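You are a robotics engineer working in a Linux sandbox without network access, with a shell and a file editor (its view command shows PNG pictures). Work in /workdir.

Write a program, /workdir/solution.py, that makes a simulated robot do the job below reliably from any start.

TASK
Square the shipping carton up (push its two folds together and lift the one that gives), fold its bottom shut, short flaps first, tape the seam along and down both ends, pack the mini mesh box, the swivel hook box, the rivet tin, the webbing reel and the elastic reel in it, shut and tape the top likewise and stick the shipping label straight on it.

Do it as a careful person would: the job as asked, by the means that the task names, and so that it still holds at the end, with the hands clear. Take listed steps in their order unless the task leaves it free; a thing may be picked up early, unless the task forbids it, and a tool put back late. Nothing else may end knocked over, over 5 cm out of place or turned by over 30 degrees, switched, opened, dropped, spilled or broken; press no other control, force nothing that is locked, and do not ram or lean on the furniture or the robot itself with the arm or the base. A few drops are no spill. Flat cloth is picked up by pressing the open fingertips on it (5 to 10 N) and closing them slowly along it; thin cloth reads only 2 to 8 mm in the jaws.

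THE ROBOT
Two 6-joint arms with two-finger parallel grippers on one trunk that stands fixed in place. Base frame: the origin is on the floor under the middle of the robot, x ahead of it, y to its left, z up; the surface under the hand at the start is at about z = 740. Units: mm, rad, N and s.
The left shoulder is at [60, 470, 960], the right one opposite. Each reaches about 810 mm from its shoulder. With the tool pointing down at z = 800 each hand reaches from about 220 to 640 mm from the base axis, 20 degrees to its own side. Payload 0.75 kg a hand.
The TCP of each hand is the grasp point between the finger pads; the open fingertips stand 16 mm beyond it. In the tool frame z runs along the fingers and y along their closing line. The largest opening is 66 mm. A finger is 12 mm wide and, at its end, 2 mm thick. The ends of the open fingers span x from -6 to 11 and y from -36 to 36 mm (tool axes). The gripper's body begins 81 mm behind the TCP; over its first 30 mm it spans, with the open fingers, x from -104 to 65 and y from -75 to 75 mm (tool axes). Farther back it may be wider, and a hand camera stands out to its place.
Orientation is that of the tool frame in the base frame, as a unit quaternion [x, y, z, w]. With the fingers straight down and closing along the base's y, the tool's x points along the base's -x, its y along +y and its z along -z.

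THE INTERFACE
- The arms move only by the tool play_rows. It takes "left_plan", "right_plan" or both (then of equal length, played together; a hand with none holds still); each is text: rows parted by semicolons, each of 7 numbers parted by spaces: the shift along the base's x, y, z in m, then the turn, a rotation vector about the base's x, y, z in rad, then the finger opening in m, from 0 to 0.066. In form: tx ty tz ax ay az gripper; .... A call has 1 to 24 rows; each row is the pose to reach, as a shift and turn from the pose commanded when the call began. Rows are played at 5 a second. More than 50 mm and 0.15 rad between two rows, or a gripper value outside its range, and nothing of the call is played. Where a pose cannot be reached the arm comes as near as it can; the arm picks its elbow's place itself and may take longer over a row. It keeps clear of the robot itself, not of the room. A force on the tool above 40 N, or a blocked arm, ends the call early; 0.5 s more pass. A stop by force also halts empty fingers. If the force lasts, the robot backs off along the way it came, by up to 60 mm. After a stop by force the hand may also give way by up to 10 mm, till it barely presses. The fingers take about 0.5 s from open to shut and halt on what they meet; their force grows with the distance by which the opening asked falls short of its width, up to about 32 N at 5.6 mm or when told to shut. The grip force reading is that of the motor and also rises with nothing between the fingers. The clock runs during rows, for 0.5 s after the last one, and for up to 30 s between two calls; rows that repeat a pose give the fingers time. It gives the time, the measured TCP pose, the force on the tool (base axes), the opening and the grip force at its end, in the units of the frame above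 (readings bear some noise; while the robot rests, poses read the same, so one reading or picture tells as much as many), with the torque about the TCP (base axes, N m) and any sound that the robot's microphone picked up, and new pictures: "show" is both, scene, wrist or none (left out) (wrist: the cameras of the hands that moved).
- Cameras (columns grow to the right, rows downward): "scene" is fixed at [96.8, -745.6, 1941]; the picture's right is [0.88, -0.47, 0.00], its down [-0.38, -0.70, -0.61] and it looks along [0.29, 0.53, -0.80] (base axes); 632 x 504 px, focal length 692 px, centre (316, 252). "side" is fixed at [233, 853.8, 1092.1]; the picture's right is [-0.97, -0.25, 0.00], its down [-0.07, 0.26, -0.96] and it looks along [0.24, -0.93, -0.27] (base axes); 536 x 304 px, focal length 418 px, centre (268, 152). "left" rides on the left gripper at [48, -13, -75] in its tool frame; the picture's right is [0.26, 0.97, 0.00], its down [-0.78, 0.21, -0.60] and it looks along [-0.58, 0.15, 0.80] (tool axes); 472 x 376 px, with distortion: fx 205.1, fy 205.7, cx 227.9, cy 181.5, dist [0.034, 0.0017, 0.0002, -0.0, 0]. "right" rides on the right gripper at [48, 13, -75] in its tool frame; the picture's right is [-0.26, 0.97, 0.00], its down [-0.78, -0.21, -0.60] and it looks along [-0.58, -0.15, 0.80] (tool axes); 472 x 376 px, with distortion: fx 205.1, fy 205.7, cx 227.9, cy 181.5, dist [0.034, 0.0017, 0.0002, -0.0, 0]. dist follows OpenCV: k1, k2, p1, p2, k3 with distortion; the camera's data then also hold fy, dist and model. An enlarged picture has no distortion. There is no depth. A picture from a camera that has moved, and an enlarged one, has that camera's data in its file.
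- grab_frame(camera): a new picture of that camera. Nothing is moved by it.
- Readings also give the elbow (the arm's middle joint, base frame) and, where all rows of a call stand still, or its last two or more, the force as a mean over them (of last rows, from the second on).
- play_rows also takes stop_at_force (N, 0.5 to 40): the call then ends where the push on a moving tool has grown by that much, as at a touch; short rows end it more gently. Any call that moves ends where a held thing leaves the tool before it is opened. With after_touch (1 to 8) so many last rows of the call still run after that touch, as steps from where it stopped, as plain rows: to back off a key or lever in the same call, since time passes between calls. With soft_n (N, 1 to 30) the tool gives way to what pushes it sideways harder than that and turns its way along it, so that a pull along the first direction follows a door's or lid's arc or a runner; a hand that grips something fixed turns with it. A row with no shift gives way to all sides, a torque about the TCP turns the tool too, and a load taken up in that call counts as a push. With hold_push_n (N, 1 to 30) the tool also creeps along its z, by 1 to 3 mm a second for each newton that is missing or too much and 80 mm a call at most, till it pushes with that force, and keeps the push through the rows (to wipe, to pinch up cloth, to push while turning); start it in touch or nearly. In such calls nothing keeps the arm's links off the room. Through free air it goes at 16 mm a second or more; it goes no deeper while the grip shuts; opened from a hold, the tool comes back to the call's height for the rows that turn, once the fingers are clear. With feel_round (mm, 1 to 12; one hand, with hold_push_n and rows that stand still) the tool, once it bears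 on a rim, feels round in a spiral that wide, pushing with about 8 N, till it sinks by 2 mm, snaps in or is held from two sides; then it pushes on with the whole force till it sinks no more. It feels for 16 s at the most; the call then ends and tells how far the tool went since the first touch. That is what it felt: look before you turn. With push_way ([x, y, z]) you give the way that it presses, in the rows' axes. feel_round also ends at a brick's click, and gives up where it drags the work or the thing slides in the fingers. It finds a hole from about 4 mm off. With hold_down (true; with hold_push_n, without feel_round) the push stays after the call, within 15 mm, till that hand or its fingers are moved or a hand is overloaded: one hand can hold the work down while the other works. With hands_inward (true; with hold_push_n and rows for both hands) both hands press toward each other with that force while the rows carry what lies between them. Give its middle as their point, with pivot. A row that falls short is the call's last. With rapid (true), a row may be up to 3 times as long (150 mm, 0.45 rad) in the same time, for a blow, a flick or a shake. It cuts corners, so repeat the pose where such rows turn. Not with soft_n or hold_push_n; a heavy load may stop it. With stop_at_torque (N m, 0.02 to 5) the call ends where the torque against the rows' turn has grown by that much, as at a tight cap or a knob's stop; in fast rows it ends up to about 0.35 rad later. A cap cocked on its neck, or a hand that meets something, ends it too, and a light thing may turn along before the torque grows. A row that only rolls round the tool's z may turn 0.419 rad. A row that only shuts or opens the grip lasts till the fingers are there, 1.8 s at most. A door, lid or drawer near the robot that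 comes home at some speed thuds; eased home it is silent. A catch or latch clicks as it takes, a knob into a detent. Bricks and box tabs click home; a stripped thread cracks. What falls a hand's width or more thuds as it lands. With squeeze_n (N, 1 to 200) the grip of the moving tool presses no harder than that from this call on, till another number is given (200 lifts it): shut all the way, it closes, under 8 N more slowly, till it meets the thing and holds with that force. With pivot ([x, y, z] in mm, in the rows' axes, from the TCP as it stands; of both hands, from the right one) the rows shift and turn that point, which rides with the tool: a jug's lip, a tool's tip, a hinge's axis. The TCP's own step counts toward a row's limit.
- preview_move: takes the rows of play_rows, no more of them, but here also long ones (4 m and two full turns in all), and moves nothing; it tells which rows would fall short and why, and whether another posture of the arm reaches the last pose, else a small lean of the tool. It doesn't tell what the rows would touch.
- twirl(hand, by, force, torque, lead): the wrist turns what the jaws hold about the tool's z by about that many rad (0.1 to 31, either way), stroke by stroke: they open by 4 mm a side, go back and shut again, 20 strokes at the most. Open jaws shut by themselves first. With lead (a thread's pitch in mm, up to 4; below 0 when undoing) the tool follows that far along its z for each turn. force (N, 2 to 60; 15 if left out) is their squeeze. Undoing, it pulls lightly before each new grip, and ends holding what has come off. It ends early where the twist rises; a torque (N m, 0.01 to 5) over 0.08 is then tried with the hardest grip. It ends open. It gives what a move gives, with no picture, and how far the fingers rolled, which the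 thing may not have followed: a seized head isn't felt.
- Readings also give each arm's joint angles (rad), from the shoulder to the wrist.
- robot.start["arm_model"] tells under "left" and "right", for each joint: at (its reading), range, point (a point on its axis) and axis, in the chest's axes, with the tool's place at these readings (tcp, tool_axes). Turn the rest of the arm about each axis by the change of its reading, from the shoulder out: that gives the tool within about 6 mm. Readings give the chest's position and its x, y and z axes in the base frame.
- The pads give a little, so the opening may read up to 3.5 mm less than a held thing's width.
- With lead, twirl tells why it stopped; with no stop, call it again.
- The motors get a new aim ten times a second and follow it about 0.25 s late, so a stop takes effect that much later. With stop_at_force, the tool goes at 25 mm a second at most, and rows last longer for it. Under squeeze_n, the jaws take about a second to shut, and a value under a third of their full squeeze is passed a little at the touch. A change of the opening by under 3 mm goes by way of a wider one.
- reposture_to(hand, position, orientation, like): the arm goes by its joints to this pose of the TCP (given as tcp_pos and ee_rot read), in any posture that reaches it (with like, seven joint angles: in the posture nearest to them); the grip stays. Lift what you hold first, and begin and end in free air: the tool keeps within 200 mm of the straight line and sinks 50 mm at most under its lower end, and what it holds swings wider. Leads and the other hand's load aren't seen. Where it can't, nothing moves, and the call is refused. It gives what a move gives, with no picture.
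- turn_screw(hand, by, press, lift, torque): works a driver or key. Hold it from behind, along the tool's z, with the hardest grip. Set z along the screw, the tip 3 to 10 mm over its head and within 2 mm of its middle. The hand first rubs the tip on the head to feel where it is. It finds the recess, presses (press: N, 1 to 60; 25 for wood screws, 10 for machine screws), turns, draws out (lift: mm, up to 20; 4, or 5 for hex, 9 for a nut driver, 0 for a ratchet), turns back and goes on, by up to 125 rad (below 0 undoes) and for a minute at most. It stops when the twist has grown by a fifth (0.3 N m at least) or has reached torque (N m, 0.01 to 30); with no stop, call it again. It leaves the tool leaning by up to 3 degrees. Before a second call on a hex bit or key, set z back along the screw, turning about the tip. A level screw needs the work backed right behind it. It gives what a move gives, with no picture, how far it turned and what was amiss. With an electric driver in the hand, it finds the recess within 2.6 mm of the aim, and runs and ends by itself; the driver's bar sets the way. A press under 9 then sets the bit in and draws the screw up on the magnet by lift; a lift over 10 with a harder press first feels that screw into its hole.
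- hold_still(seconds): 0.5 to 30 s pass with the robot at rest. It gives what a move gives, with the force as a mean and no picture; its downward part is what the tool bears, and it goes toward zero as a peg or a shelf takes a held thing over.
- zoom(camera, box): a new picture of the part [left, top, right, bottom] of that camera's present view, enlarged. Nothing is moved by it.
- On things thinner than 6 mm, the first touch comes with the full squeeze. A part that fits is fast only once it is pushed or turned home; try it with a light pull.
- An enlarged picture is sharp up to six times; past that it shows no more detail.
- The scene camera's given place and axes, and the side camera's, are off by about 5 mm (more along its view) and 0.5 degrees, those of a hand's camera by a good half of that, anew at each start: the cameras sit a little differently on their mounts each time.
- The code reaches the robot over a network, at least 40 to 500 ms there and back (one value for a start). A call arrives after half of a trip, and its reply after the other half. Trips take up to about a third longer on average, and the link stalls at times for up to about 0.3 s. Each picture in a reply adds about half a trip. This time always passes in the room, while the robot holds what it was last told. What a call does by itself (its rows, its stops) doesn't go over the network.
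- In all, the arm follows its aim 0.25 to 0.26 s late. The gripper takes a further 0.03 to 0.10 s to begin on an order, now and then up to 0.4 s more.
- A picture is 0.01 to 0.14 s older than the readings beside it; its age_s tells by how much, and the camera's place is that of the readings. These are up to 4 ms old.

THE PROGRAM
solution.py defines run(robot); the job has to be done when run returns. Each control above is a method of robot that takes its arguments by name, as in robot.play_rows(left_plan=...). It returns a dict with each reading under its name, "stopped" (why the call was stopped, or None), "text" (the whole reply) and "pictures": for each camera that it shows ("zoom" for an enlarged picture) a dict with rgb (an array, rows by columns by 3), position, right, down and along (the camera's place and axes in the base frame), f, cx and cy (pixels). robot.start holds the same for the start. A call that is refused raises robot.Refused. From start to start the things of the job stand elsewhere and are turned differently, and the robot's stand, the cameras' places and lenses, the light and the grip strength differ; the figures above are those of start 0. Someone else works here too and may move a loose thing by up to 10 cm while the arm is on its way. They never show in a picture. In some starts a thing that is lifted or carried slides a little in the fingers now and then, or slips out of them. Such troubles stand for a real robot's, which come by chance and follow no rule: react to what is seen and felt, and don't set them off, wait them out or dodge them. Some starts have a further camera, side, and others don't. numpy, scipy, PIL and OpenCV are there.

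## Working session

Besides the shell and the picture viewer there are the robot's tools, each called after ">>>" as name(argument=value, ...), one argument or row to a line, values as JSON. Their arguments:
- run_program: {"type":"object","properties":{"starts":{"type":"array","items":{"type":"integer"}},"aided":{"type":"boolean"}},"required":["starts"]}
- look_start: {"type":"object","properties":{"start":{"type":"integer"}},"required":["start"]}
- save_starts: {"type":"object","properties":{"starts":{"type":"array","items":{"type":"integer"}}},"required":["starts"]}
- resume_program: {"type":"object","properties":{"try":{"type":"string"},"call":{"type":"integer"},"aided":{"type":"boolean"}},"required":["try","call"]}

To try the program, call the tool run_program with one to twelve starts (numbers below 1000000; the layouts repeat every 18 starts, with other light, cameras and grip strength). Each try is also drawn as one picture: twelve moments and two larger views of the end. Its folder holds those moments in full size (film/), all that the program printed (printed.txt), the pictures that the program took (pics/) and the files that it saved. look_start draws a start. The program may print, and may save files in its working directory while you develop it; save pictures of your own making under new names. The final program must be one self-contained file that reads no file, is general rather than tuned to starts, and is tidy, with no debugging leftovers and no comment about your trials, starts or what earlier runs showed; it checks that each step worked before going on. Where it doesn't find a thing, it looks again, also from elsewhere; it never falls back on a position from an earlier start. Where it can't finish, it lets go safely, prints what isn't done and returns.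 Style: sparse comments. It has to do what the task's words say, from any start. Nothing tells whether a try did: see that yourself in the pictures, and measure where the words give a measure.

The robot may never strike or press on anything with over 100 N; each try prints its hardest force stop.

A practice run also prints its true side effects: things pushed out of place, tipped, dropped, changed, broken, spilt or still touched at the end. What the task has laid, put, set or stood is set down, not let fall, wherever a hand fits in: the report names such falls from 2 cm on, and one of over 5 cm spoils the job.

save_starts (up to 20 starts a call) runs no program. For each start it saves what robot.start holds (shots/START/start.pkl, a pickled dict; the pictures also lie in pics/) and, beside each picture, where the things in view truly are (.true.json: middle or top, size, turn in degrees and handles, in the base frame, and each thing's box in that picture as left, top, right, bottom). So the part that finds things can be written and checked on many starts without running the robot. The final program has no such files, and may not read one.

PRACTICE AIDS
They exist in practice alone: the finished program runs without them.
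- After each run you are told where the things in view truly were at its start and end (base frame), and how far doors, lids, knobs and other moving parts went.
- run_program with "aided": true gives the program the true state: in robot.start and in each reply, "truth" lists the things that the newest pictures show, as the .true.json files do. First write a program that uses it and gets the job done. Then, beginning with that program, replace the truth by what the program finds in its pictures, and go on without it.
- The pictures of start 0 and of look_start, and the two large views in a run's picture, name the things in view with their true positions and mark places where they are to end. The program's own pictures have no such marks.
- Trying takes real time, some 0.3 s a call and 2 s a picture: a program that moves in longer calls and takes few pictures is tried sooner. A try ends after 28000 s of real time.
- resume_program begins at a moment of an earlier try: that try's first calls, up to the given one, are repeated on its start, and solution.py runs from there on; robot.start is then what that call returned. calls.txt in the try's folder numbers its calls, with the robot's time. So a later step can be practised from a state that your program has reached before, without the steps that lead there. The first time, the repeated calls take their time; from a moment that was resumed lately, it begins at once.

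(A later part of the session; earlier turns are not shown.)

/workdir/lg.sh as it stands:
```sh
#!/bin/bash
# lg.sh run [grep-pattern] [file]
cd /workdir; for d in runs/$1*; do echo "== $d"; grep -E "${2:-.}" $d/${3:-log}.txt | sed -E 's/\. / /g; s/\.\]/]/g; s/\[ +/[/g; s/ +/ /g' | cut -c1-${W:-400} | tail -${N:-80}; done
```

```bash
cd /workdir; N=40 W=230 ./lg.sh 095 "^!!|tape near|Fail|lib.py|MARK 4 |MARK 15|span False"
```

```text
== runs/095_start19
!! approach:1013 find kit left 0.87 at[654 347] err[7 -6.9 0 ] -0.1
!! seek:992 find kit left 0.94 at[486 427] err[7.3 -7.1 0 ] 0.3
!! approach:1013 find flat carton left+right 0.94 at[426 79] err[2.9 -6.4 0 ] -0.1
!! approach:1013 find flat carton left+right 0.94 at[400 111] err[2.5 -6.9 0 ] -0.0
!! drag_carton:1216 find flat carton left+right 0.95 at[390 122] err[3.1 -7.3 0 ] -0.4
!! approach:1013 find flat carton left+right 0.90 at[390 122] err[3.2 -10.9 0 ] -0.4
MARK 4 t 262.4 real 274 cpu 14 C[314 -89 876] y-30 t90 W=91 
!! see_gun:1658 find held gun left 0.91 roller[209 2 32] err[7 -3 -1] rot[0 -0 1] H[-201 33 -0] a39
!! see_gun:1658 find held gun left 0.87 roller[106 -2 20] err[3 -2 -8] rot[0 -0 -0] H[-211 33 -1] a39
!! see_gun:1658 find held gun left 0.85 roller[62 -7 17] err[5 -1 -6] rot[2 -1 0] H[-209 33 -1] a39
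 tape near 999 far 999 top 999998753111 009999864211 345567778882 000000454444 [True, True, True]
!! approach:1013 find swivel hook box left 0.89 at[482 471] err[6.3 -6.5 0.1] 0.1
!! approach:1013 find rivet tin left 0.83 at[503 372] err[6.5 -6.1 -0.6] 0.0
!! approach:1013 find mini mesh box left 0.91 at[574 446] err[6.3 -8.1 -0.2] 0.2
!! approach:1013 find webbing reel left 0.89 at[396 457] err[6.7 -5.1 0.3] 0.0
!! approach:1013 find elastic reel left 0.89 at[417 360] err[5.6 -5.5 0.3] 0.0
!! see_gun:1658 find held gun left 0.85 roller[208 -4 28] err[5 -3 -5] rot[-0 -0 0] H[-208 33 2] a37
!! see_gun:1658 find held gun left 0.94 roller[57 -8 15] err[7 -3 -2] rot[0 -1 1] H[-209 32 2] a37
 tape near 999 far 999 top 999998752111 009999764211 234556677774 000000066545 [True, True, True]
!! SLIP 1320.5 take_label:1969 the label has slipped out of the hand None
!! seek:992 find label right 0.75 at[579 -318] err[61.7 62.2 -85 ] 84.9
lib.py", line 1927, in label / lib.py", line 427, in settle / dj.py", line 92, in move / lib.py", line 396, in move / lib.Failed: the right hand cannot reach [344 -43 953] / 
== runs/095_start21
!! drag_carton:1216 find flat carton left+right 0.97 at[484 -4] err[-90.6 79.5 0 ] 29.3
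MARK 4 t 242.1 real 247 cpu 12 C[314 -96 876] y-32 t90 W=93 
!! approach:1013 find gun right 0.88 at[579 -433] err[5.4 4.8 0 ] 1.0
 tape near 999 far 999 top 999999987543 009999876533 222234555665 000000023223 [True, True, True]
!! approach:1013 find gun right 0.96 at[573 -465] err[5.7 5.4 0 ] 1.1
!! see_gun:1658 find held gun left 0.76 roller[208 -11 30] err[-3 -1 -7] rot[-0 -1 -1] H[-210 35 1] a34
!! see_gun:1658 find held gun left 0.89 roller[116 3 29] err[-11 2 -7] rot[0 -1 -3] H[-215 36 1] a34
!! seek:992 find gun right 0.93 at[572 -477] err[5.1 5 0 ] 0.2
 tape near 988 far 999 top 999999876543 099998865433 212334455665 000000003333 [True, True, True]
MARK 15 t 1350.3 real 1704 cpu 42 C[308 -71 792] y146 t90 W=89 
== runs/095_start29
!! approach:1013 find kit left 0.93 at[649 357] err[-7 1.3 0 ] 0.3
!! approach:1013 find flat carton left+right 0.95 at[464 30] err[-7.5 -1.4 0 ] -0.1
!! drag_carton:1216 find flat carton left+right 0.95 at[407 89] err[-7 -3.7 0 ] 0.2
!! drag_carton:1216 find flat carton left+right 0.95 at[401 96] err[-7.4 -2.4 0 ] 0.6
!! approach:1013 find flat carton left+right 0.92 at[401 96] err[-7.6 -0.4 0 ] 0.6
!! seek:992 find tube right 0.90 at[400 -13] err[-7.1 -0.6 0 ] 0.1 v[94] true[93]
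MARK 4 t 247.2 real 257 cpu 14 C[323 -90 876] y-30 t90 W=91 
!! see_carton:1334 find carton left+right 0.92 at[370 -6] err[-7.2 -2.3 0 ] -0.0 v[2 88 -0 86 -3 1] true[2 88 -1 85 -1 0]
!! see_gun:1658 find held gun left 0.93 roller[210 -9 26] err[-6 -4 0] rot[1 -0 -1] H[-203 33 4] a34
!! see_gun:1658 find held gun left 0.85 roller[109 -2 17] err[-8 -6 -4] rot[-1 -0 -2] H[-212 33 5] a33
!! see_gun:1658 find held gun left 0.94 roller[65 -1 16] err[-3 -8 -0] rot[-2 -1 -0] H[-208 32 5] a33
 tape near 999 far 999 top 999999864211 009999875311 345666778892 000000004444 [True, True, True]
!! see_carton:1334 find carton left+right 0.82 at[358 -6] err[-7.5 -1.2 0 ] 0.3 v[-2 -1 -43 -1 -43 90] true[-2 0 -43 -0 -42 90]
!! approach:1013 find swivel hook box left 0.89 at[525 463] err[-7.2 0.1 -0.1] 0.2
!! see_packed:1881 find swivel hook box left 0.89 at[283 32] err[-7.1 -1.5 1.1] 0.5
!! see_packed:1881 find rivet tin left 0.56 at[423 -61] err[-7.7 -0 0.9] -0.0
!! approach:1013 find mini mesh box left 0.91 at[591 393] err[-7.4 -0.2 -0.5] 0.2
!! see_packed:1881 find mini mesh box left 0.92 at[360 -7] err[-9.1 -0.1 -0.6] 0.1
!! approach:1013 find webbing reel left 0.89 at[445 496] err[-8.3 0.1 -0.1] 0.0
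!! see_packed:1881 find webbing reel left 0.89 at[342 -34] err[-8 -0.5 -0.6] -0.0
!! see_packed:1881 find elastic reel left 0.83 at[377 18] err[-8.6 0.1 -1.5] -0.0
!! see_carton:1334 find carton left+right 0.79 at[351 -0] err[-8.2 -1.5 0 ] 0.4 v[-2 -1 -43 -0 -43 93] true[-2 0 -43 -0 -41 90]
!! see_carton:1334 find carton right 0.94 at[353 1] err[-7.7 -1.7 0 ] 0.3 v[-0 84 88 87 87 91] true[-1 90 89 90 88 90]
!! see_gun:1658 find held gun left 0.91 roller[205 -4 25] err[-5 -5 -4] rot[-1 -0 -0] H[-210 34 0] a37
!! see_gun:1658 find held gun left 0.92 roller[109 2 24] err[-7 -4 -3] rot[-0 -0 -1] H[-213 34 -0] a38
!! see_gun:1658 find held gun left 0.93 roller[62 -4 15] err[-7 -7 -2] rot[-1 -1 -1] H[-213 34 0] a37
!! see_carton:1334 find carton left+right 0.71 at[352 2] err[-8 -1 0] 0.4 v[-1 84 87 87 86 90] true[-1 90 90 90 90 90]
 tape near 999 far 999 top 999998764211 009999865321 234566677886 000000065454 [True, True, True]
!! seek:992 find label right 0.60 at[325 -31] err[-8.4 -8.1 0 ] -0.4
MARK 15 t 1295.6 real 1708 cpu 43 C[301 -70 792] y145 t90 W=89 
== runs/095_start31
!! approach:1013 find kit left 0.96 at[496 354] err[6.8 -6.9 0 ] -0.5
!! seek:992 find kit left 0.98 at[474 380] err[6.5 -6.7 0 ] -0.2
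MARK 4 t 330.4 real 324 cpu 15 C[312 -88 876] y-29 t90 W=90 
!! see_gun:1658 find held gun left 0.90 roller[206 -4 33] err[6 -6 1] rot[-0 -0 0] H[-196 33 2] a36
!! see_gun:1658 find held gun left 0.92 roller[110 5 24] err[1 -8 -4] rot[-3 -1 -2] H[-206 33 3] a36
!! SLIP 712.1 lay_gun:1751 the tape gun has slipped out of the hand stopped in row 19 (right hand): the held thing left the tool; the commanded pose is now the measured one
!! seek:992 find gun right FAIL 0.26 at[359 -25] err[211.7 -419.1 0 ] 18.5
!! seek:992 find gun right FAIL 0.33 at[359 -25] err[211.7 -419.1 0 ] 18.5
!! seek:992 find gun right 0.72 at[359 -25] err[301.1 -222.5 0 ] -25.1
lib.py", line 1552, in seal / lib.py", line 1592, in return_gun / lib.py", line 1601, in keeping_gun / lib.py", line 1623, in take_gun / lib.py", line 1011, in approach / lib.py", line 473, in swing / lib.Failed: the right hand ca
== runs/095_start32
!! discover:1000 find kit left 0.91 at[591 347] err[-7.8 -9.3 0 ] -4.3
!! approach:1013 find kit left 0.91 at[591 347] err[-9.1 4.4 0 ] -0.7
!! seek:992 find kit left 0.95 at[507 430] err[-9.4 4.2 0 ] -0.3
MARK 4 t 247.1 real 256 cpu 14 C[318 -95 876] y-32 t90 W=92 
!! approach:1013 find gun right 0.85 at[590 -304] err[-0.1 8.9 0 ] 1.2
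 tape near 999 far 999 top 999999863222 009999975322 344567777885 000000055555 [True, True, True]
!! approach:1013 find swivel hook box left 0.89 at[521 473] err[-9.3 4.6 -0.3] 0.1
!! approach:1013 find rivet tin left 0.89 at[500 374] err[-9.2 4.4 -0.7] -0.0
!! approach:1013 find mini mesh box left 0.91 at[595 411] err[-9.1 5.2 -0.4] 0.1
!! approach:1013 find webbing reel left 0.89 at[437 496] err[-9.9 4.2 0 ] -0.0
!! approach:1013 find elastic reel left 0.89 at[416 399] err[-8.9 3.9 0 ] 0.0
!! approach:1013 find gun right 0.95 at[591 -351] err[1 10 0] 1.4
!! seek:992 find gun right 0.91 at[590 -353] err[0 7.2 0 ] -0.0
!! see_carton:1334 find carton left+right 0.71 at[362 -8] err[-5.8 4.9 0 ] 0.7 v[-0 84 86 87 89 92] true[-1 90 90 90 90 90]
 tape near 999 far 999 top 999999752222 009999875322 334566667775 000000076666 [True, True, True]
!! seek:992 find label right 0.93 at[672 -374] err[-1.7 7.4 0 ] 0.9
!! approach:1013 find tray left 0.83 at[507 430] err[-8.2 4.4 0 ] 0.1
!! seek:992 find tray left 0.93 at[596 346] err[-10.1 5.5 0 ] -0.1
MARK 15 t 1330.9 real 1737 cpu 43 C[312 -81 792] y146 t90 W=89 
== runs/095_start35
MARK 4 t 260.5 real 278 cpu 14 C[315 -95 876] y-31 t90 W=91 
 tape near 999 far 990 top 999998753222 999998752222 344566777787 000000006666 [True, True, False]
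!! see_carton:1334 find carton right 0.83 at[365 -16] err[1.9 -0.3 0 ] 0.6 v[3 86 80 85 74 -0] true[2 90 90 90 90 0]
!! see_carton:1334 find carton left+right 0.76 at[365 -15] err[1.1 1.3 0 ] 0.4 v[2 86 82 85 74 -1] true[2 90 90 90 90 0]
 tape near 999 far 999 top 999998753122 999998753222 344566677777 000000006666 [True, True, True]
 tape near 999 far 999 top 999998753212 009998643211 334455666665 000000087776 [True, True, True]
!! approach:1013 find tray left 0.70 at[362 403] err[80.2 40.4 0 ] 39.2
!! approach:1013 find tray left 0.73 at[362 403] err[92.1 31.7 0 ] 38.1
!! approach:1013 find tray left 0.79 at[362 403] err[7.8 4.6 0 ] -1.5
lib.py", line 1893, in return_tray / lib.py", line 1188, in slide / lib.py", line 1017, in approach / lib.Failed: the tray does not stay in its place / 
== runs/095_start36
MARK 4 t 263.3 real 268 cpu 15 C[320 -86 876] y-28 t90 W=88 
!! see_gun:1658 find held gun left 0.88 roller[58 1 16] err[5 -7 4] rot[-4 -1 1] H[-200 33 2] a36
 tape near 999 far 999 top 999999987543 009999876432 222345666776 000000000011 [True, True, True]
!! see_gun:1658 find held gun left 0.91 roller[203 -7 28] err[-1 -8 1] rot[-4 -1 -0] H[-201 34 0] a35
 tape near 989 far 999 top 999999986533 099999865432 222345556664 000000076656 [True, True, True]
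MARK 15 t 1362.1 real 1704 cpu 46 C[310 -75 792] y147 t90 W=89 
== runs/095_start38
!! discover:1000 find gun right 0.96 at[564 -413] err[-0.9 22.7 0 ] 0.9
MARK 4 t 254.2 real 259 cpu 14 C[318 -88 876] y-28 t90 W=88 
!! see_gun:1658 find held gun left 0.91 roller[206 26 33] err[7 -0 2] rot[1 -0 0] H[-199 33 3] a44
 tape near 999 far 999 top 999999987532 909999864211 234567778887 000000000333 [True, True, True]
 tape near 998 far 999 top 999999986421 009998753211 234566777886 000000008776 [True, True, True]
MARK 15 t 1427.1 real 1808 cpu 44 C[312 -77 792] y146 t90 W=89 
== runs/095_start40
MARK 4 t 241.7 real 248 cpu 13 C[317 -93 876] y-32 t90 W=93 
!! see_gun:1658 find held gun left 0.92 roller[113 2 17] err[-6 -4 -3] rot[-1 -0 -2] H[-212 33 0] a43
 tape near 999 far 999 top 999999875321 009999876532 123456667775 000000033333 [True, True, True]
!! see_gun:1658 find held gun left 0.94 roller[207 -7 32] err[-3 -6 1] rot[-2 -1 -1] H[-197 33 1] a36
 tape near 998 far 999 top 999998764311 009999875432 123455566665 000000054333 [True, True, True]
MARK 15 t 1295.0 real 1622 cpu 43 C[316 -80 792] y147 t90 W=89 
== runs/095_start42
MARK 4 t 238.7 real 248 cpu 13 C[317 -93 876] y-30 t90 W=91 
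!! see_gun:1658 find held gun left 0.92 roller[111 5 19] err[-6 -5 -6] rot[-2 -1 -1] H[-210 33 -1] a37
 tape near 999 far 999 top 999999998753 009998865421 224577788871 000000003344 [True, True, True]
!! SLIP 1046.0 take_gun:1641 the tape gun has slipped out of the hand stopped in row 8 (right hand): the held thing left the tool; the commanded pose is now the measured one
!! see_gun:1658 find held gun left 0.92 roller[108 6 24] err[-7 -5 -2] rot[-3 -0 -2] H[-209 33 -2] a39
 tape near 989 far 999 top 999999988654 009987754322 224567777774 000000043443 [True, True, True]
MARK 15 t 1313.1 real 1680 cpu 44 BTF=88 C[303 -72 792] y144 t90 W=89 FTF=88 
== runs/095_start45
MARK 4 t 277.5 real 278 cpu 13 C[314 -89 876] y-29 t90 W=88 
 tape near 999 far 999 top 999999997543 999999986532 222456666774 000000000011 [True, True, True]
 tape near 999 far 999 top 999999986533 009999876433 222445556663 000000066555 [True, True, True]
MARK 15 t 1511.5 real 1808 cpu 43 C[304 -84 792] y146 t90 W=89 
== runs/095_start46
MARK 4 t 241.1 real 260 cpu 13 C[315 -97 876] y-31 t90 W=92 
!! see_gun:1658 find held gun left 0.92 roller[116 12 22] err[-10 -5 -6] rot[-5 -1 -2] H[-212 32 -8] a37
 tape near 999 far 999 top 999999864211 009987642111 334566777882 000000005556 [True, True, True]
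!! see_gun:1658 find held gun left 0.92 roller[110 7 24] err[-8 -3 -6] rot[-4 -1 -1] H[-210 33 -4] a39
 tape near 999 far 999 top 999999863211 009987532111 234456667775 000000076665 [True, True, True]
MARK 15 t 1257.2 real 1621 cpu 43 C[301 -75 792] y145 t90 W=89 
```

```bash
cd /workdir; grep -n "" runs/095_start19/trace.txt | tail -22 | cut -c1-220; tail -12 runs/095_start19/log.txt | cut -c1-220; ls runs/095_start19 runs/095_start19/pics | tail -50; tail -15 runs/095_start19/calls.txt | cut -c1-200
```

```text
317:1255.6 lay_gun:1752 r p[ 445 -328  890] e[-0 -1 -1] r0 F[-3 -1  2] g22 | H[-212   30   -0] a42 low731 C[302 -69 792] y146 t90 W=89 
318:1257.8 lay_gun:1755 r p[ 443 -327  874] e[-2 -0 -2] r1 F[-2 -0  3] g22 | H[-211   30    1] a35 low732 C[302 -69 792] y146 t90 W=89 
319:1260.0 lay_gun:1756 r p[ 442 -326  873] e[-3  1 -4] r1 F[-1 -0  1] g22 | H[-211   30    1] a35 low729 C[302 -69 792] y146 t90 W=89 
320:1264.2 lay_gun:1757 r p[ 385 -338  758] e[-2 -1  3] r0 F[ 0 -1 10] g22 | H[-205   30    5] a-0 low740 C[302 -69 792] y146 t90 W=89 
321:1266.5 lay_gun:1760 r p[ 381 -338  752] e[0 0 0] r0 F[3 0 3] g60 | C[302 -69 792] y146 t90 W=89 
322:1268.2 lay_gun:1761 r p[ 384 -337  842] e[ 3  1 -1] r0 F[ 0  0 -4] g60 | C[302 -69 792] y146 t90 W=89 
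323:1309.8 take_label:1963 r p[ 615 -322  839] e[-2  0  1] r0 F[-4 -2  2] g30 | C[302 -69 792] y146 t90 W=89 
324:1311.1 take_label:1964 r p[ 617 -321  837] e[-0  2 -1] r0 F[-5 -2  3] g30 | C[302 -69 792] y146 t90 W=89 
325:1313.3 take_label:1965 r p[ 647 -327  811] e[-1 -0 -1] r0 F[-5 -1  3] g30 | C[302 -69 792] y146 t90 W=89 
326:1315.8 take_label:1967 r p[ 650 -327  818] e[ 3 -0  6] r1 F[-13  -3  13] g5 | C[302 -69 792] y146 t90 W=89 
327:1322.2 label:1922 r p[ 673 -326  942] e[0 0 0] r0 F[ 2  1 -3] g66 | C[302 -69 792] y146 t90 W=89 
328:1333.8 take_label:1963 r p[ 568 -251  839] e[-2 -1  2] r0 F[-4 -3  1] g30 | C[302 -69 792] y146 t90 W=89 
329:1335.2 take_label:1964 r p[ 571 -252  837] e[ 1 -1 -1] r1 F[-4 -3  4] g30 | C[302 -69 792] y146 t90 W=89 
330:1336.5 take_label:1964 r p[ 569 -252  836] e[-0 -1 -2] r1 F[ 3  1 -5] g30 | C[302 -69 792] y146 t90 W=89 
331:1337.8 take_label:1964 r p[ 570 -249  839] e[1 2 1] r0 F[ 6  4 -5] g30 | C[302 -69 792] y146 t90 W=89 
332:1339.9 take_label:1965 r p[ 599 -252  813] e[-1  1  1] r1 F[-6 -2  2] g30 | C[302 -69 792] y146 t90 W=89 
333:1342.4 take_label:1967 r p[ 600 -252  813] e[1 1 0] r0 F[-3 -3  3] g0 | C[302 -69 792] y146 t90 W=89 
334:1347.2 take_label:1969 r p[ 622 -252  938] e[ 2  2 -4] r1 F[ 2  1 -4] g0 | C[302 -69 792] y146 t90 W=89 
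335:1368.4 leave:1994 l p[ 251   50 1067] e[0 0 0] r0 F[ 1 -2 -2] g66 | 
336:1369.5 leave:1995 l p[ 247   60 1103] e[1 0 8] r1 F[ 2 -1 -2] g66 | 
337:1374.7 leave:1994 r p[331 -38 964] e[0 0 0] r0 F[1 0 2] g66 | 
338:1376.2 leave:1995 r p[ 352  -49 1024] e[ 2  1 -9] r1 F[-8 -6 -3] g66 | 
   roll (-136, -36, 26, 3) true [-149.   -5.  -42.] bel [-108.   -1.  -29.] slant 19 H [-205.   34.    3.] a35 g25.0
   roll (-165, 45, 8) true [-184.   11.   41.] bel [-166.   -1.   41.] slant 3 H [-209.   35.    2.] a40 g22.5
   seek:992 find gun right 0.93 at[ 589. -340.] err[ 1.9 -0.8  0. ] -0.2
   see_carton:1334 find carton left+right 0.72 at[350.   4.] err[ 1.4 -4.7  0. ] -0.3 v[-1. 83. 87. 87. 88. 89.] true[-1. 90. 90. 90. 90. 90.]
   tape near 999 far 999 top 999998752111 009999764211 234556677774 000000066545 [True, True, True]
MARK 13 t 1298.3 real 1576 cpu 41 C[302 -69 792] y146 t90 W=89 
   seek:992 find label right 0.93 at[ 690. -325.] err[-0.8 -3.   0. ] 0.1
!! SLIP 1320.5 take_label:1969 the label has slipped out of the hand None
!! seek:992 find label right 0.75 at[ 579. -318.] err[ 61.7  62.2 -85. ] 84.9
   see_label:1977 find held label left 0.92
   seat (array([ 3., -5.]), np.float64(-31.3))
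lib.py", line 1927, in label / lib.py", line 427, in settle / dj.py", line 92, in move / lib.py", line 396, in move / lib.Failed: the right hand cannot reach [344. -43. 953.] / 
858_scene.json
858_scene.png
860_scene.json
860_scene.png
862_scene.json
862_scene.png
866_right.json
866_right.png
869_left.json
869_left.png
872_right.json
872_right.png
873_left.json
873_left.png
874_right.json
874_right.png
877_left.json
877_left.png
880_right.json
880_right.png
884_right.json
884_right.png
887_scene.json
887_scene.png
889_scene.json
889_scene.png
891_scene.json
891_scene.png
893_scene.json
893_scene.png
896_scene.json
896_scene.png
899_right.json
899_right.png
902_scene.json
902_scene.png
904_scene.json
904_scene.png
906_scene.json
906_scene.png
908_scene.json
908_scene.png
910_scene.json
910_scene.png
912_scene.json
912_scene.png
914_scene.json
914_scene.png
920_left.json
920_left.png
867 1342.7 s grab_frame
868 1347.2 s play_rows
869 1347.4 s grab_frame
870 1352.5 s play_rows
871 1357.2 s play_rows
872 1361.8 s play_rows
873 1365.4 s play_rows
874 1366.5 s play_rows
875 1366.8 s grab_frame
876 1368.4 s play_rows
877 1369.5 s play_rows
878 1372.9 s play_rows
879 1374.7 s play_rows
880 1376.2 s play_rows
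881 1381.2 s play_rows
```

```bash
cd /workdir; tail -12 runs/095_start31/trace.txt | cut -c1-220; tail -12 runs/095_start31/log.txt | cut -c1-320; grep -n -B6 -A8 "^104[0-9]" runs/095_start42/trace.txt | cut -c1-200 | head -40; grep -A8 SLIP runs/095_start42/log.txt | cut -c1-200
```

```text
681.8 bear:1691 r p[ 155  145 1056] e[ 3 -3 -4] r1 F[-4  4 -1] g23 | 
684.4 bear:1691 r p[ 157  144 1057] e[ 4 -3 -3] r1 F[ -1 -10  -7] g23 | 
686.9 bear:1691 r p[ 157  146 1059] e[ 5 -2 -1] r1 F[-3  3 -4] g24 | 
691.2 stroke:1736 r p[ 150  147 1021] e[-3 -1  1] r0 F[-6  5 -1] g24 | 
700.0 stroke:1737 r p[ 219  103 1076] e[ 6 -4  3] r2 F[-3  0 -9] g24 | 
703.7 stroke:1738 r p[ 241   92 1158] e[ 3  3 -3] r1 F[ 1  2 -7] g22 | 
706.9 seal:1551 l p[447  90 996] e[ 4 -1 -7] r0 F[-8  4 -2] g54 | 
713.6 keeping_gun:1604 r p[ 533 -264 1164] e[ 1  2 -1] r0 F[-9 -0 -4] g66 | 
740.9 leave:1994 l p[448  89 995] e[0 0 0] r0 F[ 6 -4  2] g66 | 
742.4 leave:1995 l p[ 455  107 1016] e[-0  1 -2] r1 F[ 0 -1 -3] g66 | 
748.5 leave:1994 r p[ 382 -497 1002] e[0 0 0] r0 F[ 3 -0  0] g66 | 
750.0 leave:1995 r p[ 374 -503 1031] e[-1 -0  0] r0 F[ 0 -0 -3] g66 | 
   roll (-144, -10, 51) true [-143.    3.   -9.] bel [-142.    1.   -7.] slant 51 H [-197.   40.    0.] a38 g22.1
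   roll (-136, -10, 51, 4) true [-136.   -7.  -17.] bel [-120.   -5.   -2.] slant 50 H [-197.   37.    0.] a36 g22.8
   roll (-136, -10, 51, 6) true [-136.   -5.  -19.] bel [-115.   -4.    3.] slant 49 H [-198.   38.    1.] a36 g23.3
   roll (-136, -10, 51, 8) true [-137.   -4.  -17.] bel [-113.   -1.    8.] slant 49 H [-198.   37.   -0.] a35 g23.9
   roll (-136, -50, 51, 10) true [-135.   -5.  -50.] bel [-113.   -3.  -22.] slant 51 H [-198.   38.    1.] a35 g23.9
   roll (-136, -36, 26, 3) true [-146.   -5.  -38.] bel [-113.   -3.  -28.] slant 21 H [-200.   39.    1.] a35 g23.9
   roll (-165, 45, 8) true [-175.   10.   41.] bel [-162.    1.   42.] slant 5 H [-203.   39.    2.] a38 g22.1
!! SLIP 712.1 lay_gun:1751 the tape gun has slipped out of the hand stopped in row 19 (right hand): the held thing left the tool; the commanded pose is now the measured one
!! seek:992 find gun right FAIL 0.26 at[359. -25.] err[ 211.7 -419.1    0. ] 18.5
!! seek:992 find gun right FAIL 0.33 at[359. -25.] err[ 211.7 -419.1    0. ] 18.5
!! seek:992 find gun right 0.72 at[359. -25.] err[ 301.1 -222.5    0. ] -25.1
lib.py", line 1552, in seal / lib.py", line 1592, in return_gun / lib.py", line 1601, in keeping_gun / lib.py", line 1623, in take_gun / lib.py", line 1011, in approach / lib.py", line 473, in swing / lib.Failed: the right hand cannot reach [ 615. -147.  891.] / 
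289-1018.1 shut_long:1454 l p[339  14 847] e[ 8  7 -3] r1 F[3 0 9] g54 | C[305 -72 792] y145 t90 W=89 
290-1019.5 shut_long:1455 r p[ 361 -107  924] e[ 2 -1 -1] r0 F[ 6  4 -3] g0 | C[305 -72 792] y145 t90 W=89 
291-1035.5 approach:1012 r p[ 462 -327  876] e[-0  2  1] r0 F[ 8  2 -1] g66 | 
292-1037.3 take_gun:1626 r p[ 375 -323  804] e[ 1 -1  4] r0 F[ 6  2 -3] g60 | 
293-1038.1 take_gun:1627 r p[ 372 -322  799] e[-2  0 -1] r0 F[2 0 3] g60 | 
294-1039.3 take_gun:1628 r p[ 372 -322  754] e[-1 -1 -1] r0 F[1 0 2] g60 | 
295:1043.9 take_gun:1630 r p[ 371 -323  753] e[-1 -0 -2] r0 F[2 0 4] g22 | 
296:1047.5 keeping_gun:1604 r p[ 394 -322  868] e[-3 -2 -5] r1 F[-0 -0 -4] g66 | 
297-1061.3 approach:1012 r p[ 469 -324  877] e[1 0 2] r0 F[ 8  4 -1] g66 | 
298-1063.1 take_gun:1626 r p[ 380 -311  802] e[-1  2  2] r0 F[ 6  4 -3] g60 | 
299-1063.9 take_gun:1627 r p[ 380 -314  800] e[-0 -1  0] r0 F[1 1 1] g60 | 
300-1065.3 take_gun:1628 r p[ 381 -314  757] e[ 0 -1  2] r0 F[ 1 -0  2] g60 | 
301-1066.1 take_gun:1629 r p[ 381 -312  754] e[ 1  1 -1] r0 F[-3 -2  2] g60 | 
302-1071.0 take_gun:1630 r p[ 382 -311  755] e[1 1 0] r0 F[-2 -1  2] g22 | 
303-1074.0 take_gun:1641 r p[ 445 -319  878] e[ 1  2 -2] r0 F[-6 -2 -3] g22 | H[-201   33   -3] a37 low733 
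304-1075.5 take_gun:1642 r p[ 446 -319  878] e[0 0 0] r0 F[-4 -0 -2] g22 | H[-201   33   -3] a37 low733 
!! SLIP 1046.0 take_gun:1641 the tape gun has slipped out of the hand stopped in row 8 (right hand): the held thing left the tool; the commanded pose is now the measured one
   seek:992 find gun right 0.94 at[ 562. -374.] err[1.3 2.7 0. ] -2.1
   approach:1013 find gun right 0.96 at[ 567. -372.] err[-1.2  1.8  0. ] 0.9
   roll (205, 28, 0) true [206.  -4.  29.] bel [208.  -2.  28.] slant -1 H [-203.   31.    1.] a38 g21.7
   see_gun:1658 find held gun left 0.89 roller[206.  -4.  29.] err[-1. -2. -1.] rot[-0. -0.  0.] H[-203.   33.   -1.] a38
   roll (170, -40, -8) true [167.  -4. -40.] bel [169.  -3. -41.] slant -8 H [-202.   31.    0.] a38 g21.7
   roll (143, -52, -8) true [140.   1. -55.] bel [140.  -1. -56.] slant -9 H [-203.   31.    1.] a39 g21.7
   roll (136, -52, -8, 4) true [137.  -5. -54.] bel [118.  -3. -46.] slant -7 H [-204.   32.   -0.] a38 g23.1
   roll (136, -4, -8, 6) true [135.  -3.  -8.] bel [110.  -1.   1.] slant -7 H [-204.   31.   -0.] a38 g23.3
```

```bash
cd /workdir; cat mont.py; ls runs/095_start19 | head -30; ls runs/095_start19/pics/*.png | tail -12; ls runs/095_start31/pics/*.png | tail -8; cat runs/095_start31/printed.txt | tail -5; cat rs.sh
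```

```text
import sys,cv2,numpy as np
def mont(files,out,cols=3,scale=1.0,label=True):
    ims=[]
    for f in files:
        im=cv2.imread(f) if isinstance(f,str) else f
        if im is None: continue
        if scale!=1: im=cv2.resize(im,None,fx=scale,fy=scale,interpolation=cv2.INTER_CUBIC if scale>1 else cv2.INTER_AREA)
        if label and isinstance(f,str):
            t='/'.join(f.split('/')[-3:]).replace('pics/','').replace('.png','')
            cv2.putText(im,t,(3,13),0,0.45,(0,0,0),3);cv2.putText(im,t,(3,13),0,0.45,(0,255,255),1)
        ims.append(im)
    H=max(i.shape[0] for i in ims);W=max(i.shape[1] for i in ims)
    cols=min(cols,len(ims));rows=(len(ims)+cols-1)//cols
    o=np.zeros((H*rows,W*cols,3),np.uint8)
    for k,i in enumerate(ims): o[k//cols*H:k//cols*H+i.shape[0],k%cols*W:k%cols*W+i.shape[1]]=i
    cv2.imwrite(out,o)
if __name__=='__main__':
    mont(sys.argv[4:],sys.argv[1],int(sys.argv[2]),float(sys.argv[3]))
calls.txt
film
film.png
log.txt
mark_1.pkl
mark_10.pkl
mark_11.pkl
mark_12.pkl
mark_13.pkl
mark_2.pkl
mark_3.pkl
mark_4.pkl
mark_5.pkl
mark_6.pkl
mark_7.pkl
mark_8.pkl
mark_9.pkl
pics
plays.pkl
printed.txt
solution.py
trace.txt
views_1.pkl
views_10.pkl
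views_11.pkl
views_12.pkl
views_13.pkl
views_2.pkl
views_3.pkl
views_4.pkl
runs/095_start19/pics/891_scene.png
runs/095_start19/pics/893_scene.png
runs/095_start19/pics/896_scene.png
runs/095_start19/pics/899_right.png
runs/095_start19/pics/902_scene.png
runs/095_start19/pics/904_scene.png
runs/095_start19/pics/906_scene.png
runs/095_start19/pics/908_scene.png
runs/095_start19/pics/910_scene.png
runs/095_start19/pics/912_scene.png
runs/095_start19/pics/914_scene.png
runs/095_start19/pics/920_left.png
runs/095_start31/pics/405_right.png
runs/095_start31/pics/407_right.png
runs/095_start31/pics/409_right.png
runs/095_start31/pics/412_right.png
runs/095_start31/pics/414_right.png
runs/095_start31/pics/421_right.png
runs/095_start31/pics/424_right.png
runs/095_start31/pics/428_right.png
#!/bin/bash
# rs.sh rundir tag : copies the mark and prints the call number
cd /workdir; d=runs/$1; cp $d/mark_$2.pkl resume.pkl; t=$(grep "MARK $2 " $d/log.txt | awk '{print $4}'); grep " $t s hold_still" $d/calls.txt
```

```bash
cd /workdir; d=runs/095_start19; ls $d/film; python3 mont.py v/a.png 3 1 $d/pics/{884_right,896_scene,899_right,902_scene,914_scene,920_left}.png; d=runs/095_start31;  python3 mont.py v/b.png 3 1 $d/pics/{421_right,424_right,428_right}.png $(ls $d/film/* | tail -3)
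```

```text
00_0s.png
01_643s.png
02_817s.png
03_987s.png
04_1059s.png
05_1110s.png
06_1253s.png
07_1267s.png
08_1314s.png
09_1334s.png
10_1340s.png
11_1381s.png
```

View /workdir/v/a.png

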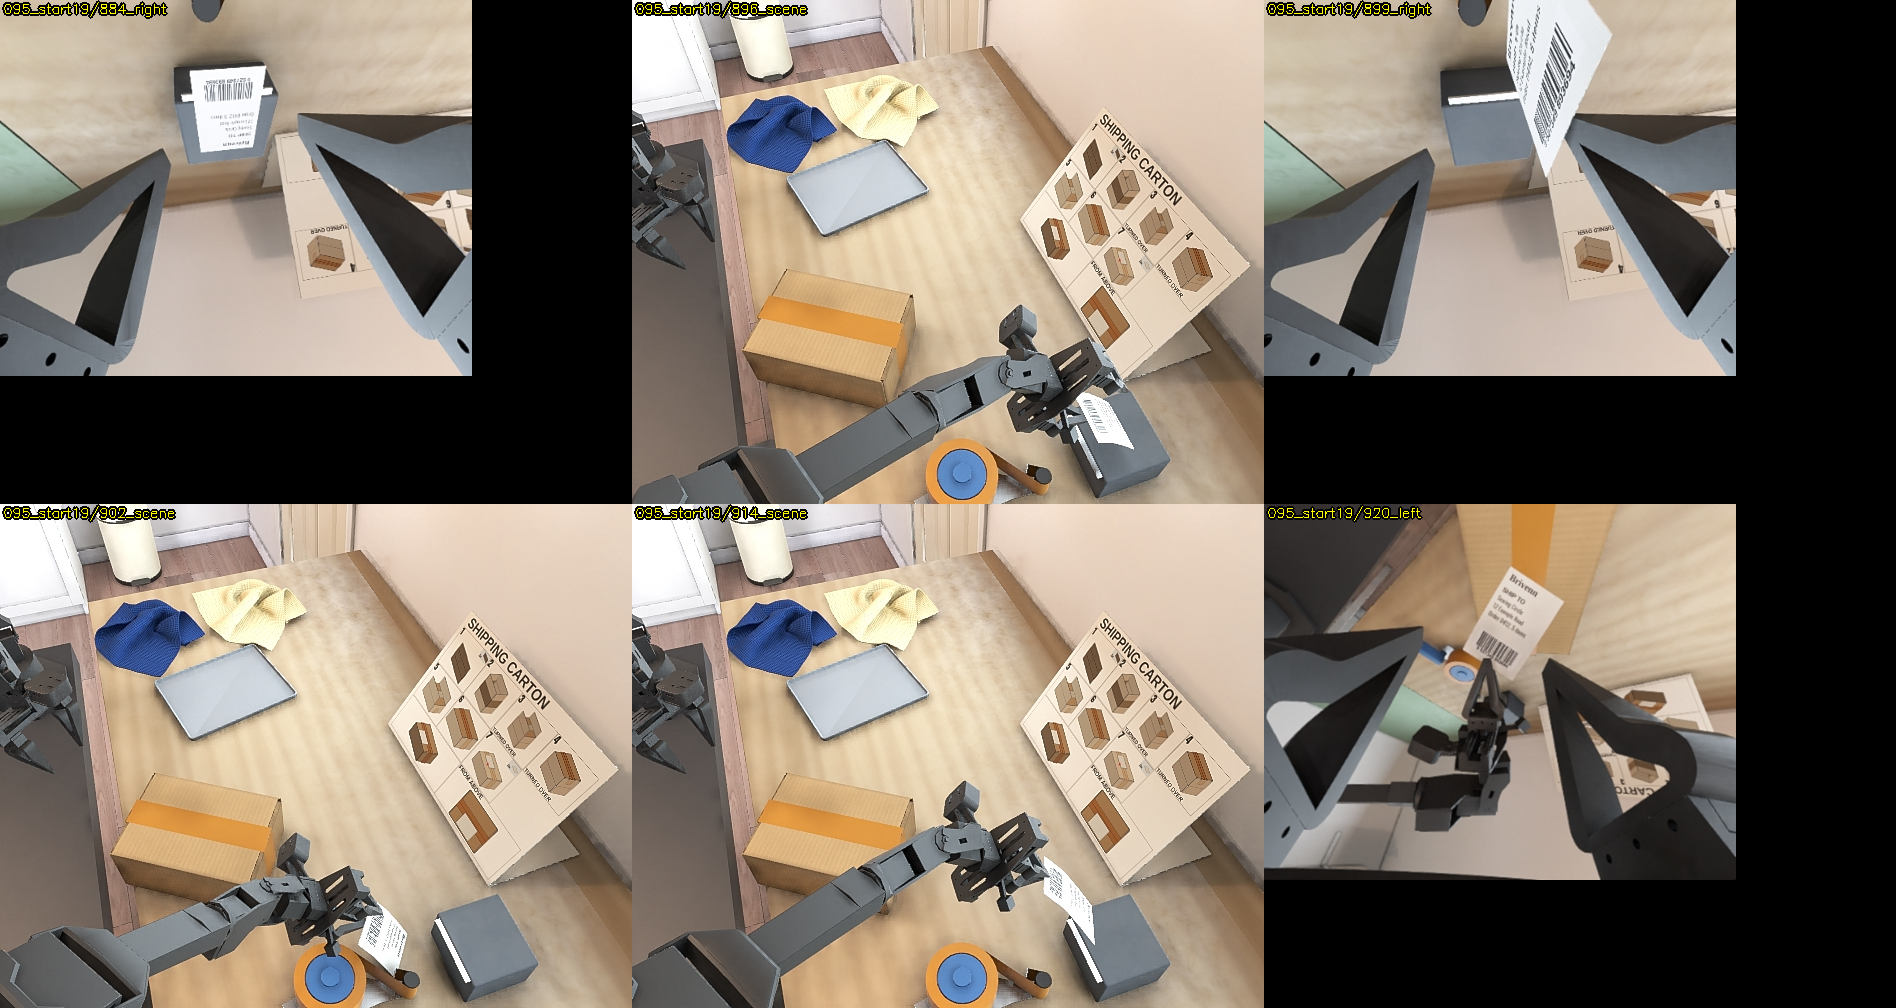

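View /workdir/v/b.png

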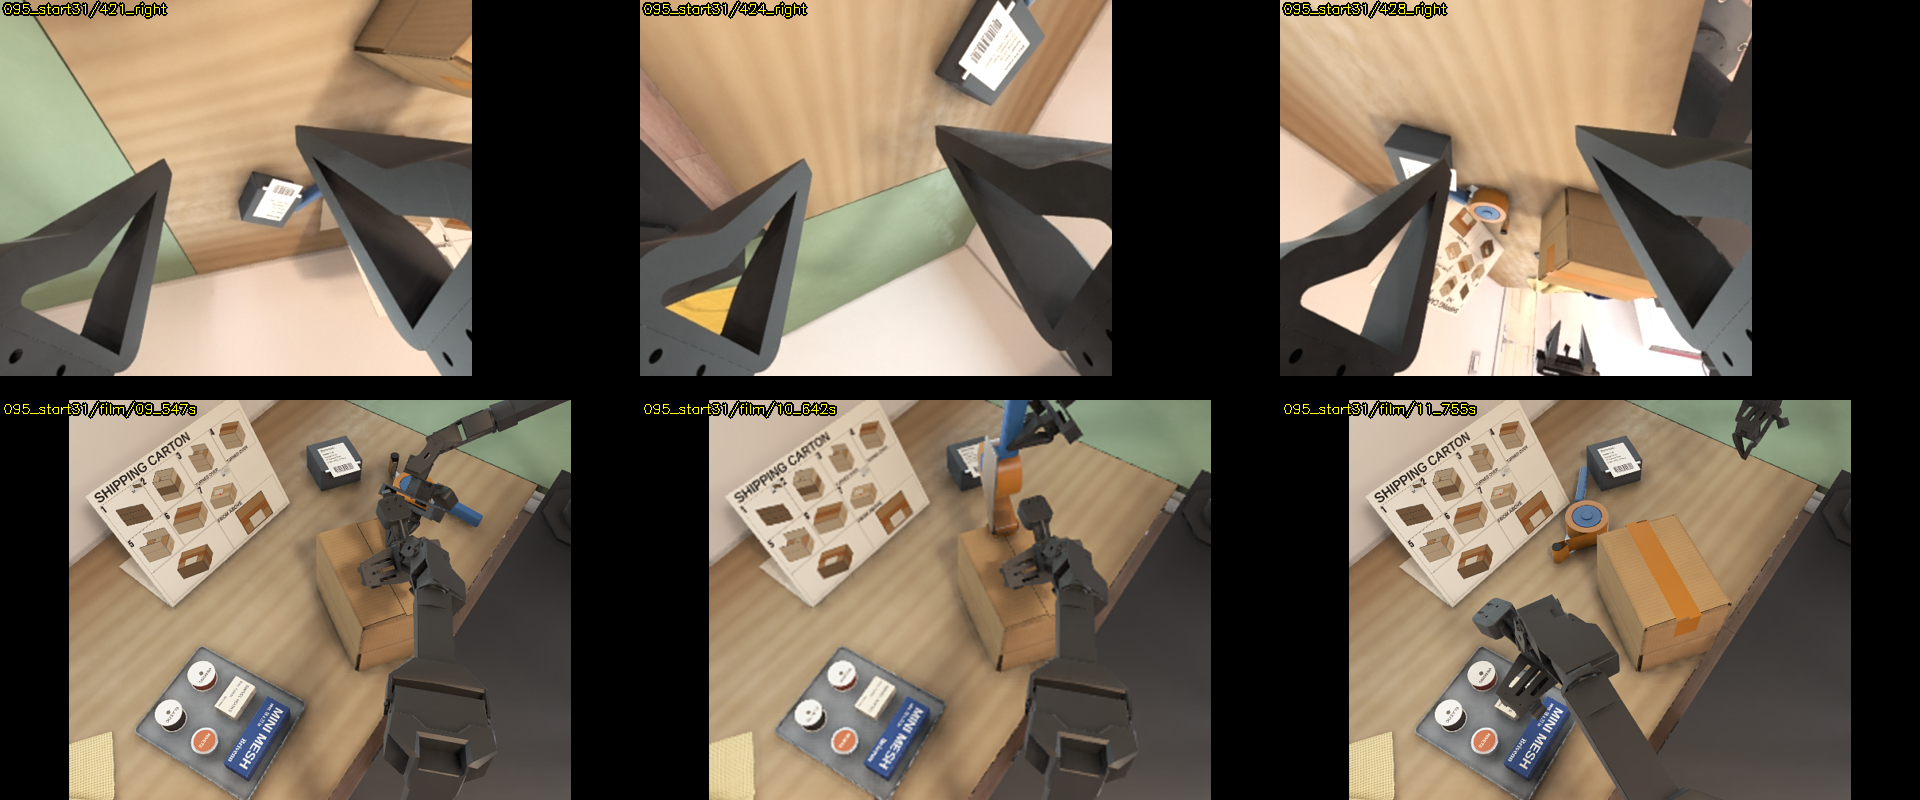

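```bash
cd /workdir; grep -H "SLIP" runs/*/log.txt | cut -c1-170; grep -l "held thing left" runs/*/* 2>/dev/null | head -30; ls -d runs/08[5-9]* runs/09* | sed 's/runs.//' | tr '\n' ' '; N=1 W=120 ./lg.sh 09 "take_label:19[0-9]* r .* g[0-9] " trace | grep -v == | head -0; for d in runs/09[235]*; do grep -E "take_label.* g[0-9] " $d/trace.txt | head -1 | cut -c1-100; done
```

```text
runs/093_start34/log.txt:!! SLIP 1280.4 <genexpr>:1632 the tape gun has slipped out of the hand None
runs/095_start19/log.txt:!! SLIP 1320.5 take_label:1969 the label has slipped out of the hand None
runs/095_start31/log.txt:!! SLIP 712.1 lay_gun:1751 the tape gun has slipped out of the hand stopped in row 19 (right hand): the held thing left the tool; the commanded p
runs/095_start42/log.txt:!! SLIP 1046.0 take_gun:1641 the tape gun has slipped out of the hand stopped in row 8 (right hand): the held thing left the tool; the commanded 
runs/010_start12/log.txt
runs/046_start13/log.txt
runs/083_start16/log.txt
runs/088_start12/log.txt
runs/088_start12/plays.pkl
runs/093_start19/log.txt
runs/093_start19/plays.pkl
runs/095_start31/log.txt
runs/095_start42/log.txt
085_start0 085_start13 085_start16 086_start0 086_start13 086_start3 086_start7 086_start9 087_start9 088_start1 088_start12 088_start13 088_start3 088_start5 088_start9 089_start12 090_start13 091_start13 092_start10 092_start2 092_start4 092_start5 092_start6 092_start9 093_start19 093_start21 093_start25 093_start26 093_start29 093_start30 093_start31 093_start32 093_start33 093_start34 093_start35 093_start5 094_start19 095_start19 095_start21 095_start29 095_start31 095_start32 095_start35 095_start36 095_start38 095_start40 095_start42 095_start45 095_start46 1311.7 take_label:1795 r p[ 575 -334  830] e[ 7  1 19] r2 F[-13  -3  14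] g0 | C[302 -74 792] y145 t9
1670.5 take_label:1795 r p[ 613 -407  829] e[ 8 -0 16] r2 F[-14  -2  16] g0 | C[317 -80 792] y147 t9
1684.4 take_label:1795 r p[ 621 -379  827] e[ 7  1 16] r2 F[-9 -2 15] g0 | C[307 -79 792] y145 t90 W
1796.9 take_label:1795 r p[ 668 -408  830] e[ 4  0 18] r2 F[0 0 4] g0 | C[293 -66 792] y143 t90 W=89
1141.3 take_label:1795 r p[ 652 -339  828] e[ 8  1 17] r2 F[-9 -2 12] g0 | C[310 -74 792] y147 t90 W
1473.0 take_label:1795 r p[ 637 -395  818] e[ 3 -0  5] r1 F[-13  -1  11] g5 | C[299 -80 792] y147 t9
1369.6 take_label:1949 r p[ 680 -347  830] e[ 7  0 16] r2 F[-13  -1  14] g0 | C[301 -75 792] y145 t9
1498.9 take_label:1949 r p[ 610 -289  829] e[ 7  2 18] r2 F[-9 -4 12] g0 | C[303 -75 792] y145 t90 W
1208.5 take_label:1949 r p[ 599 -304  828] e[ 7  0 16] r2 F[-12  -3  17] g0 | C[306 -77 792] y145 t9
1222.1 take_label:1949 r p[ 653 -310  831] e[ 5 -0 18] r2 F[-3 -1  5] g0 | C[302 -66 792] y146 t90 W
1303.7 take_label:1949 r p[ 673 -410  830] e[ 6 -1 18] r2 F[-3 -1  5] g0 | C[309 -85 792] y147 t90 W
1315.8 take_label:1967 r p[ 650 -327  818] e[ 3 -0  6] r1 F[-13  -3  13] g5 | C[302 -69 792] y146 t9
1250.8 take_label:1967 r p[ 666 -391  826] e[ 6  2 13] r2 F[-8 -1 14] g0 | C[308 -74 792] y146 t90 W
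1196.2 take_label:1967 r p[ 637 -321  828] e[ 4 -3 16] r1 F[-6 -2  6] g0 | C[303 -70 792] y145 t90 W
1222.2 take_label:1967 r p[ 638 -377  827] e[ 7  2 15] r2 F[-8 -2 14] g1 | C[314 -81 792] y146 t90 W
1460.8 take_label:1967 r p[ 615 -413  828] e[ 6  1 16] r2 F[-5 -0  6] g0 | C[298 -74 792] y146 t90 W
1266.4 take_label:1967 r p[ 598 -413  827] e[ 6 -1 15] r2 F[-11  -2  14] g0 | C[311 -77 792] y148 t9
1315.2 take_label:1967 r p[ 614 -408  824] e[ 6  1 11] r1 F[-8 -1 13] g1 | C[312 -79 792] y147 t90 W
1191.7 take_label:1967 r p[ 621 -381  826] e[ 6 -0 14] r2 F[-9 -2 13] g0 | C[316 -82 792] y147 t90 W
1220.1 take_label:1967 r p[ 649 -343  828] e[ 5  0 16] r2 F[0 0 1] g0 | BTF=88 C[305 -72 792] y145 t
1395.7 take_label:1967 r p[ 640 -393  829] e[ 6  2 18] r2 F[-10  -1  10] g0 | C[305 -84 792] y146 t9
1168.1 take_label:1967 r p[ 575 -336  829] e[ 7  1 16] r2 F[-16  -5  18] g0 | C[302 -76 792] y146 t9
```

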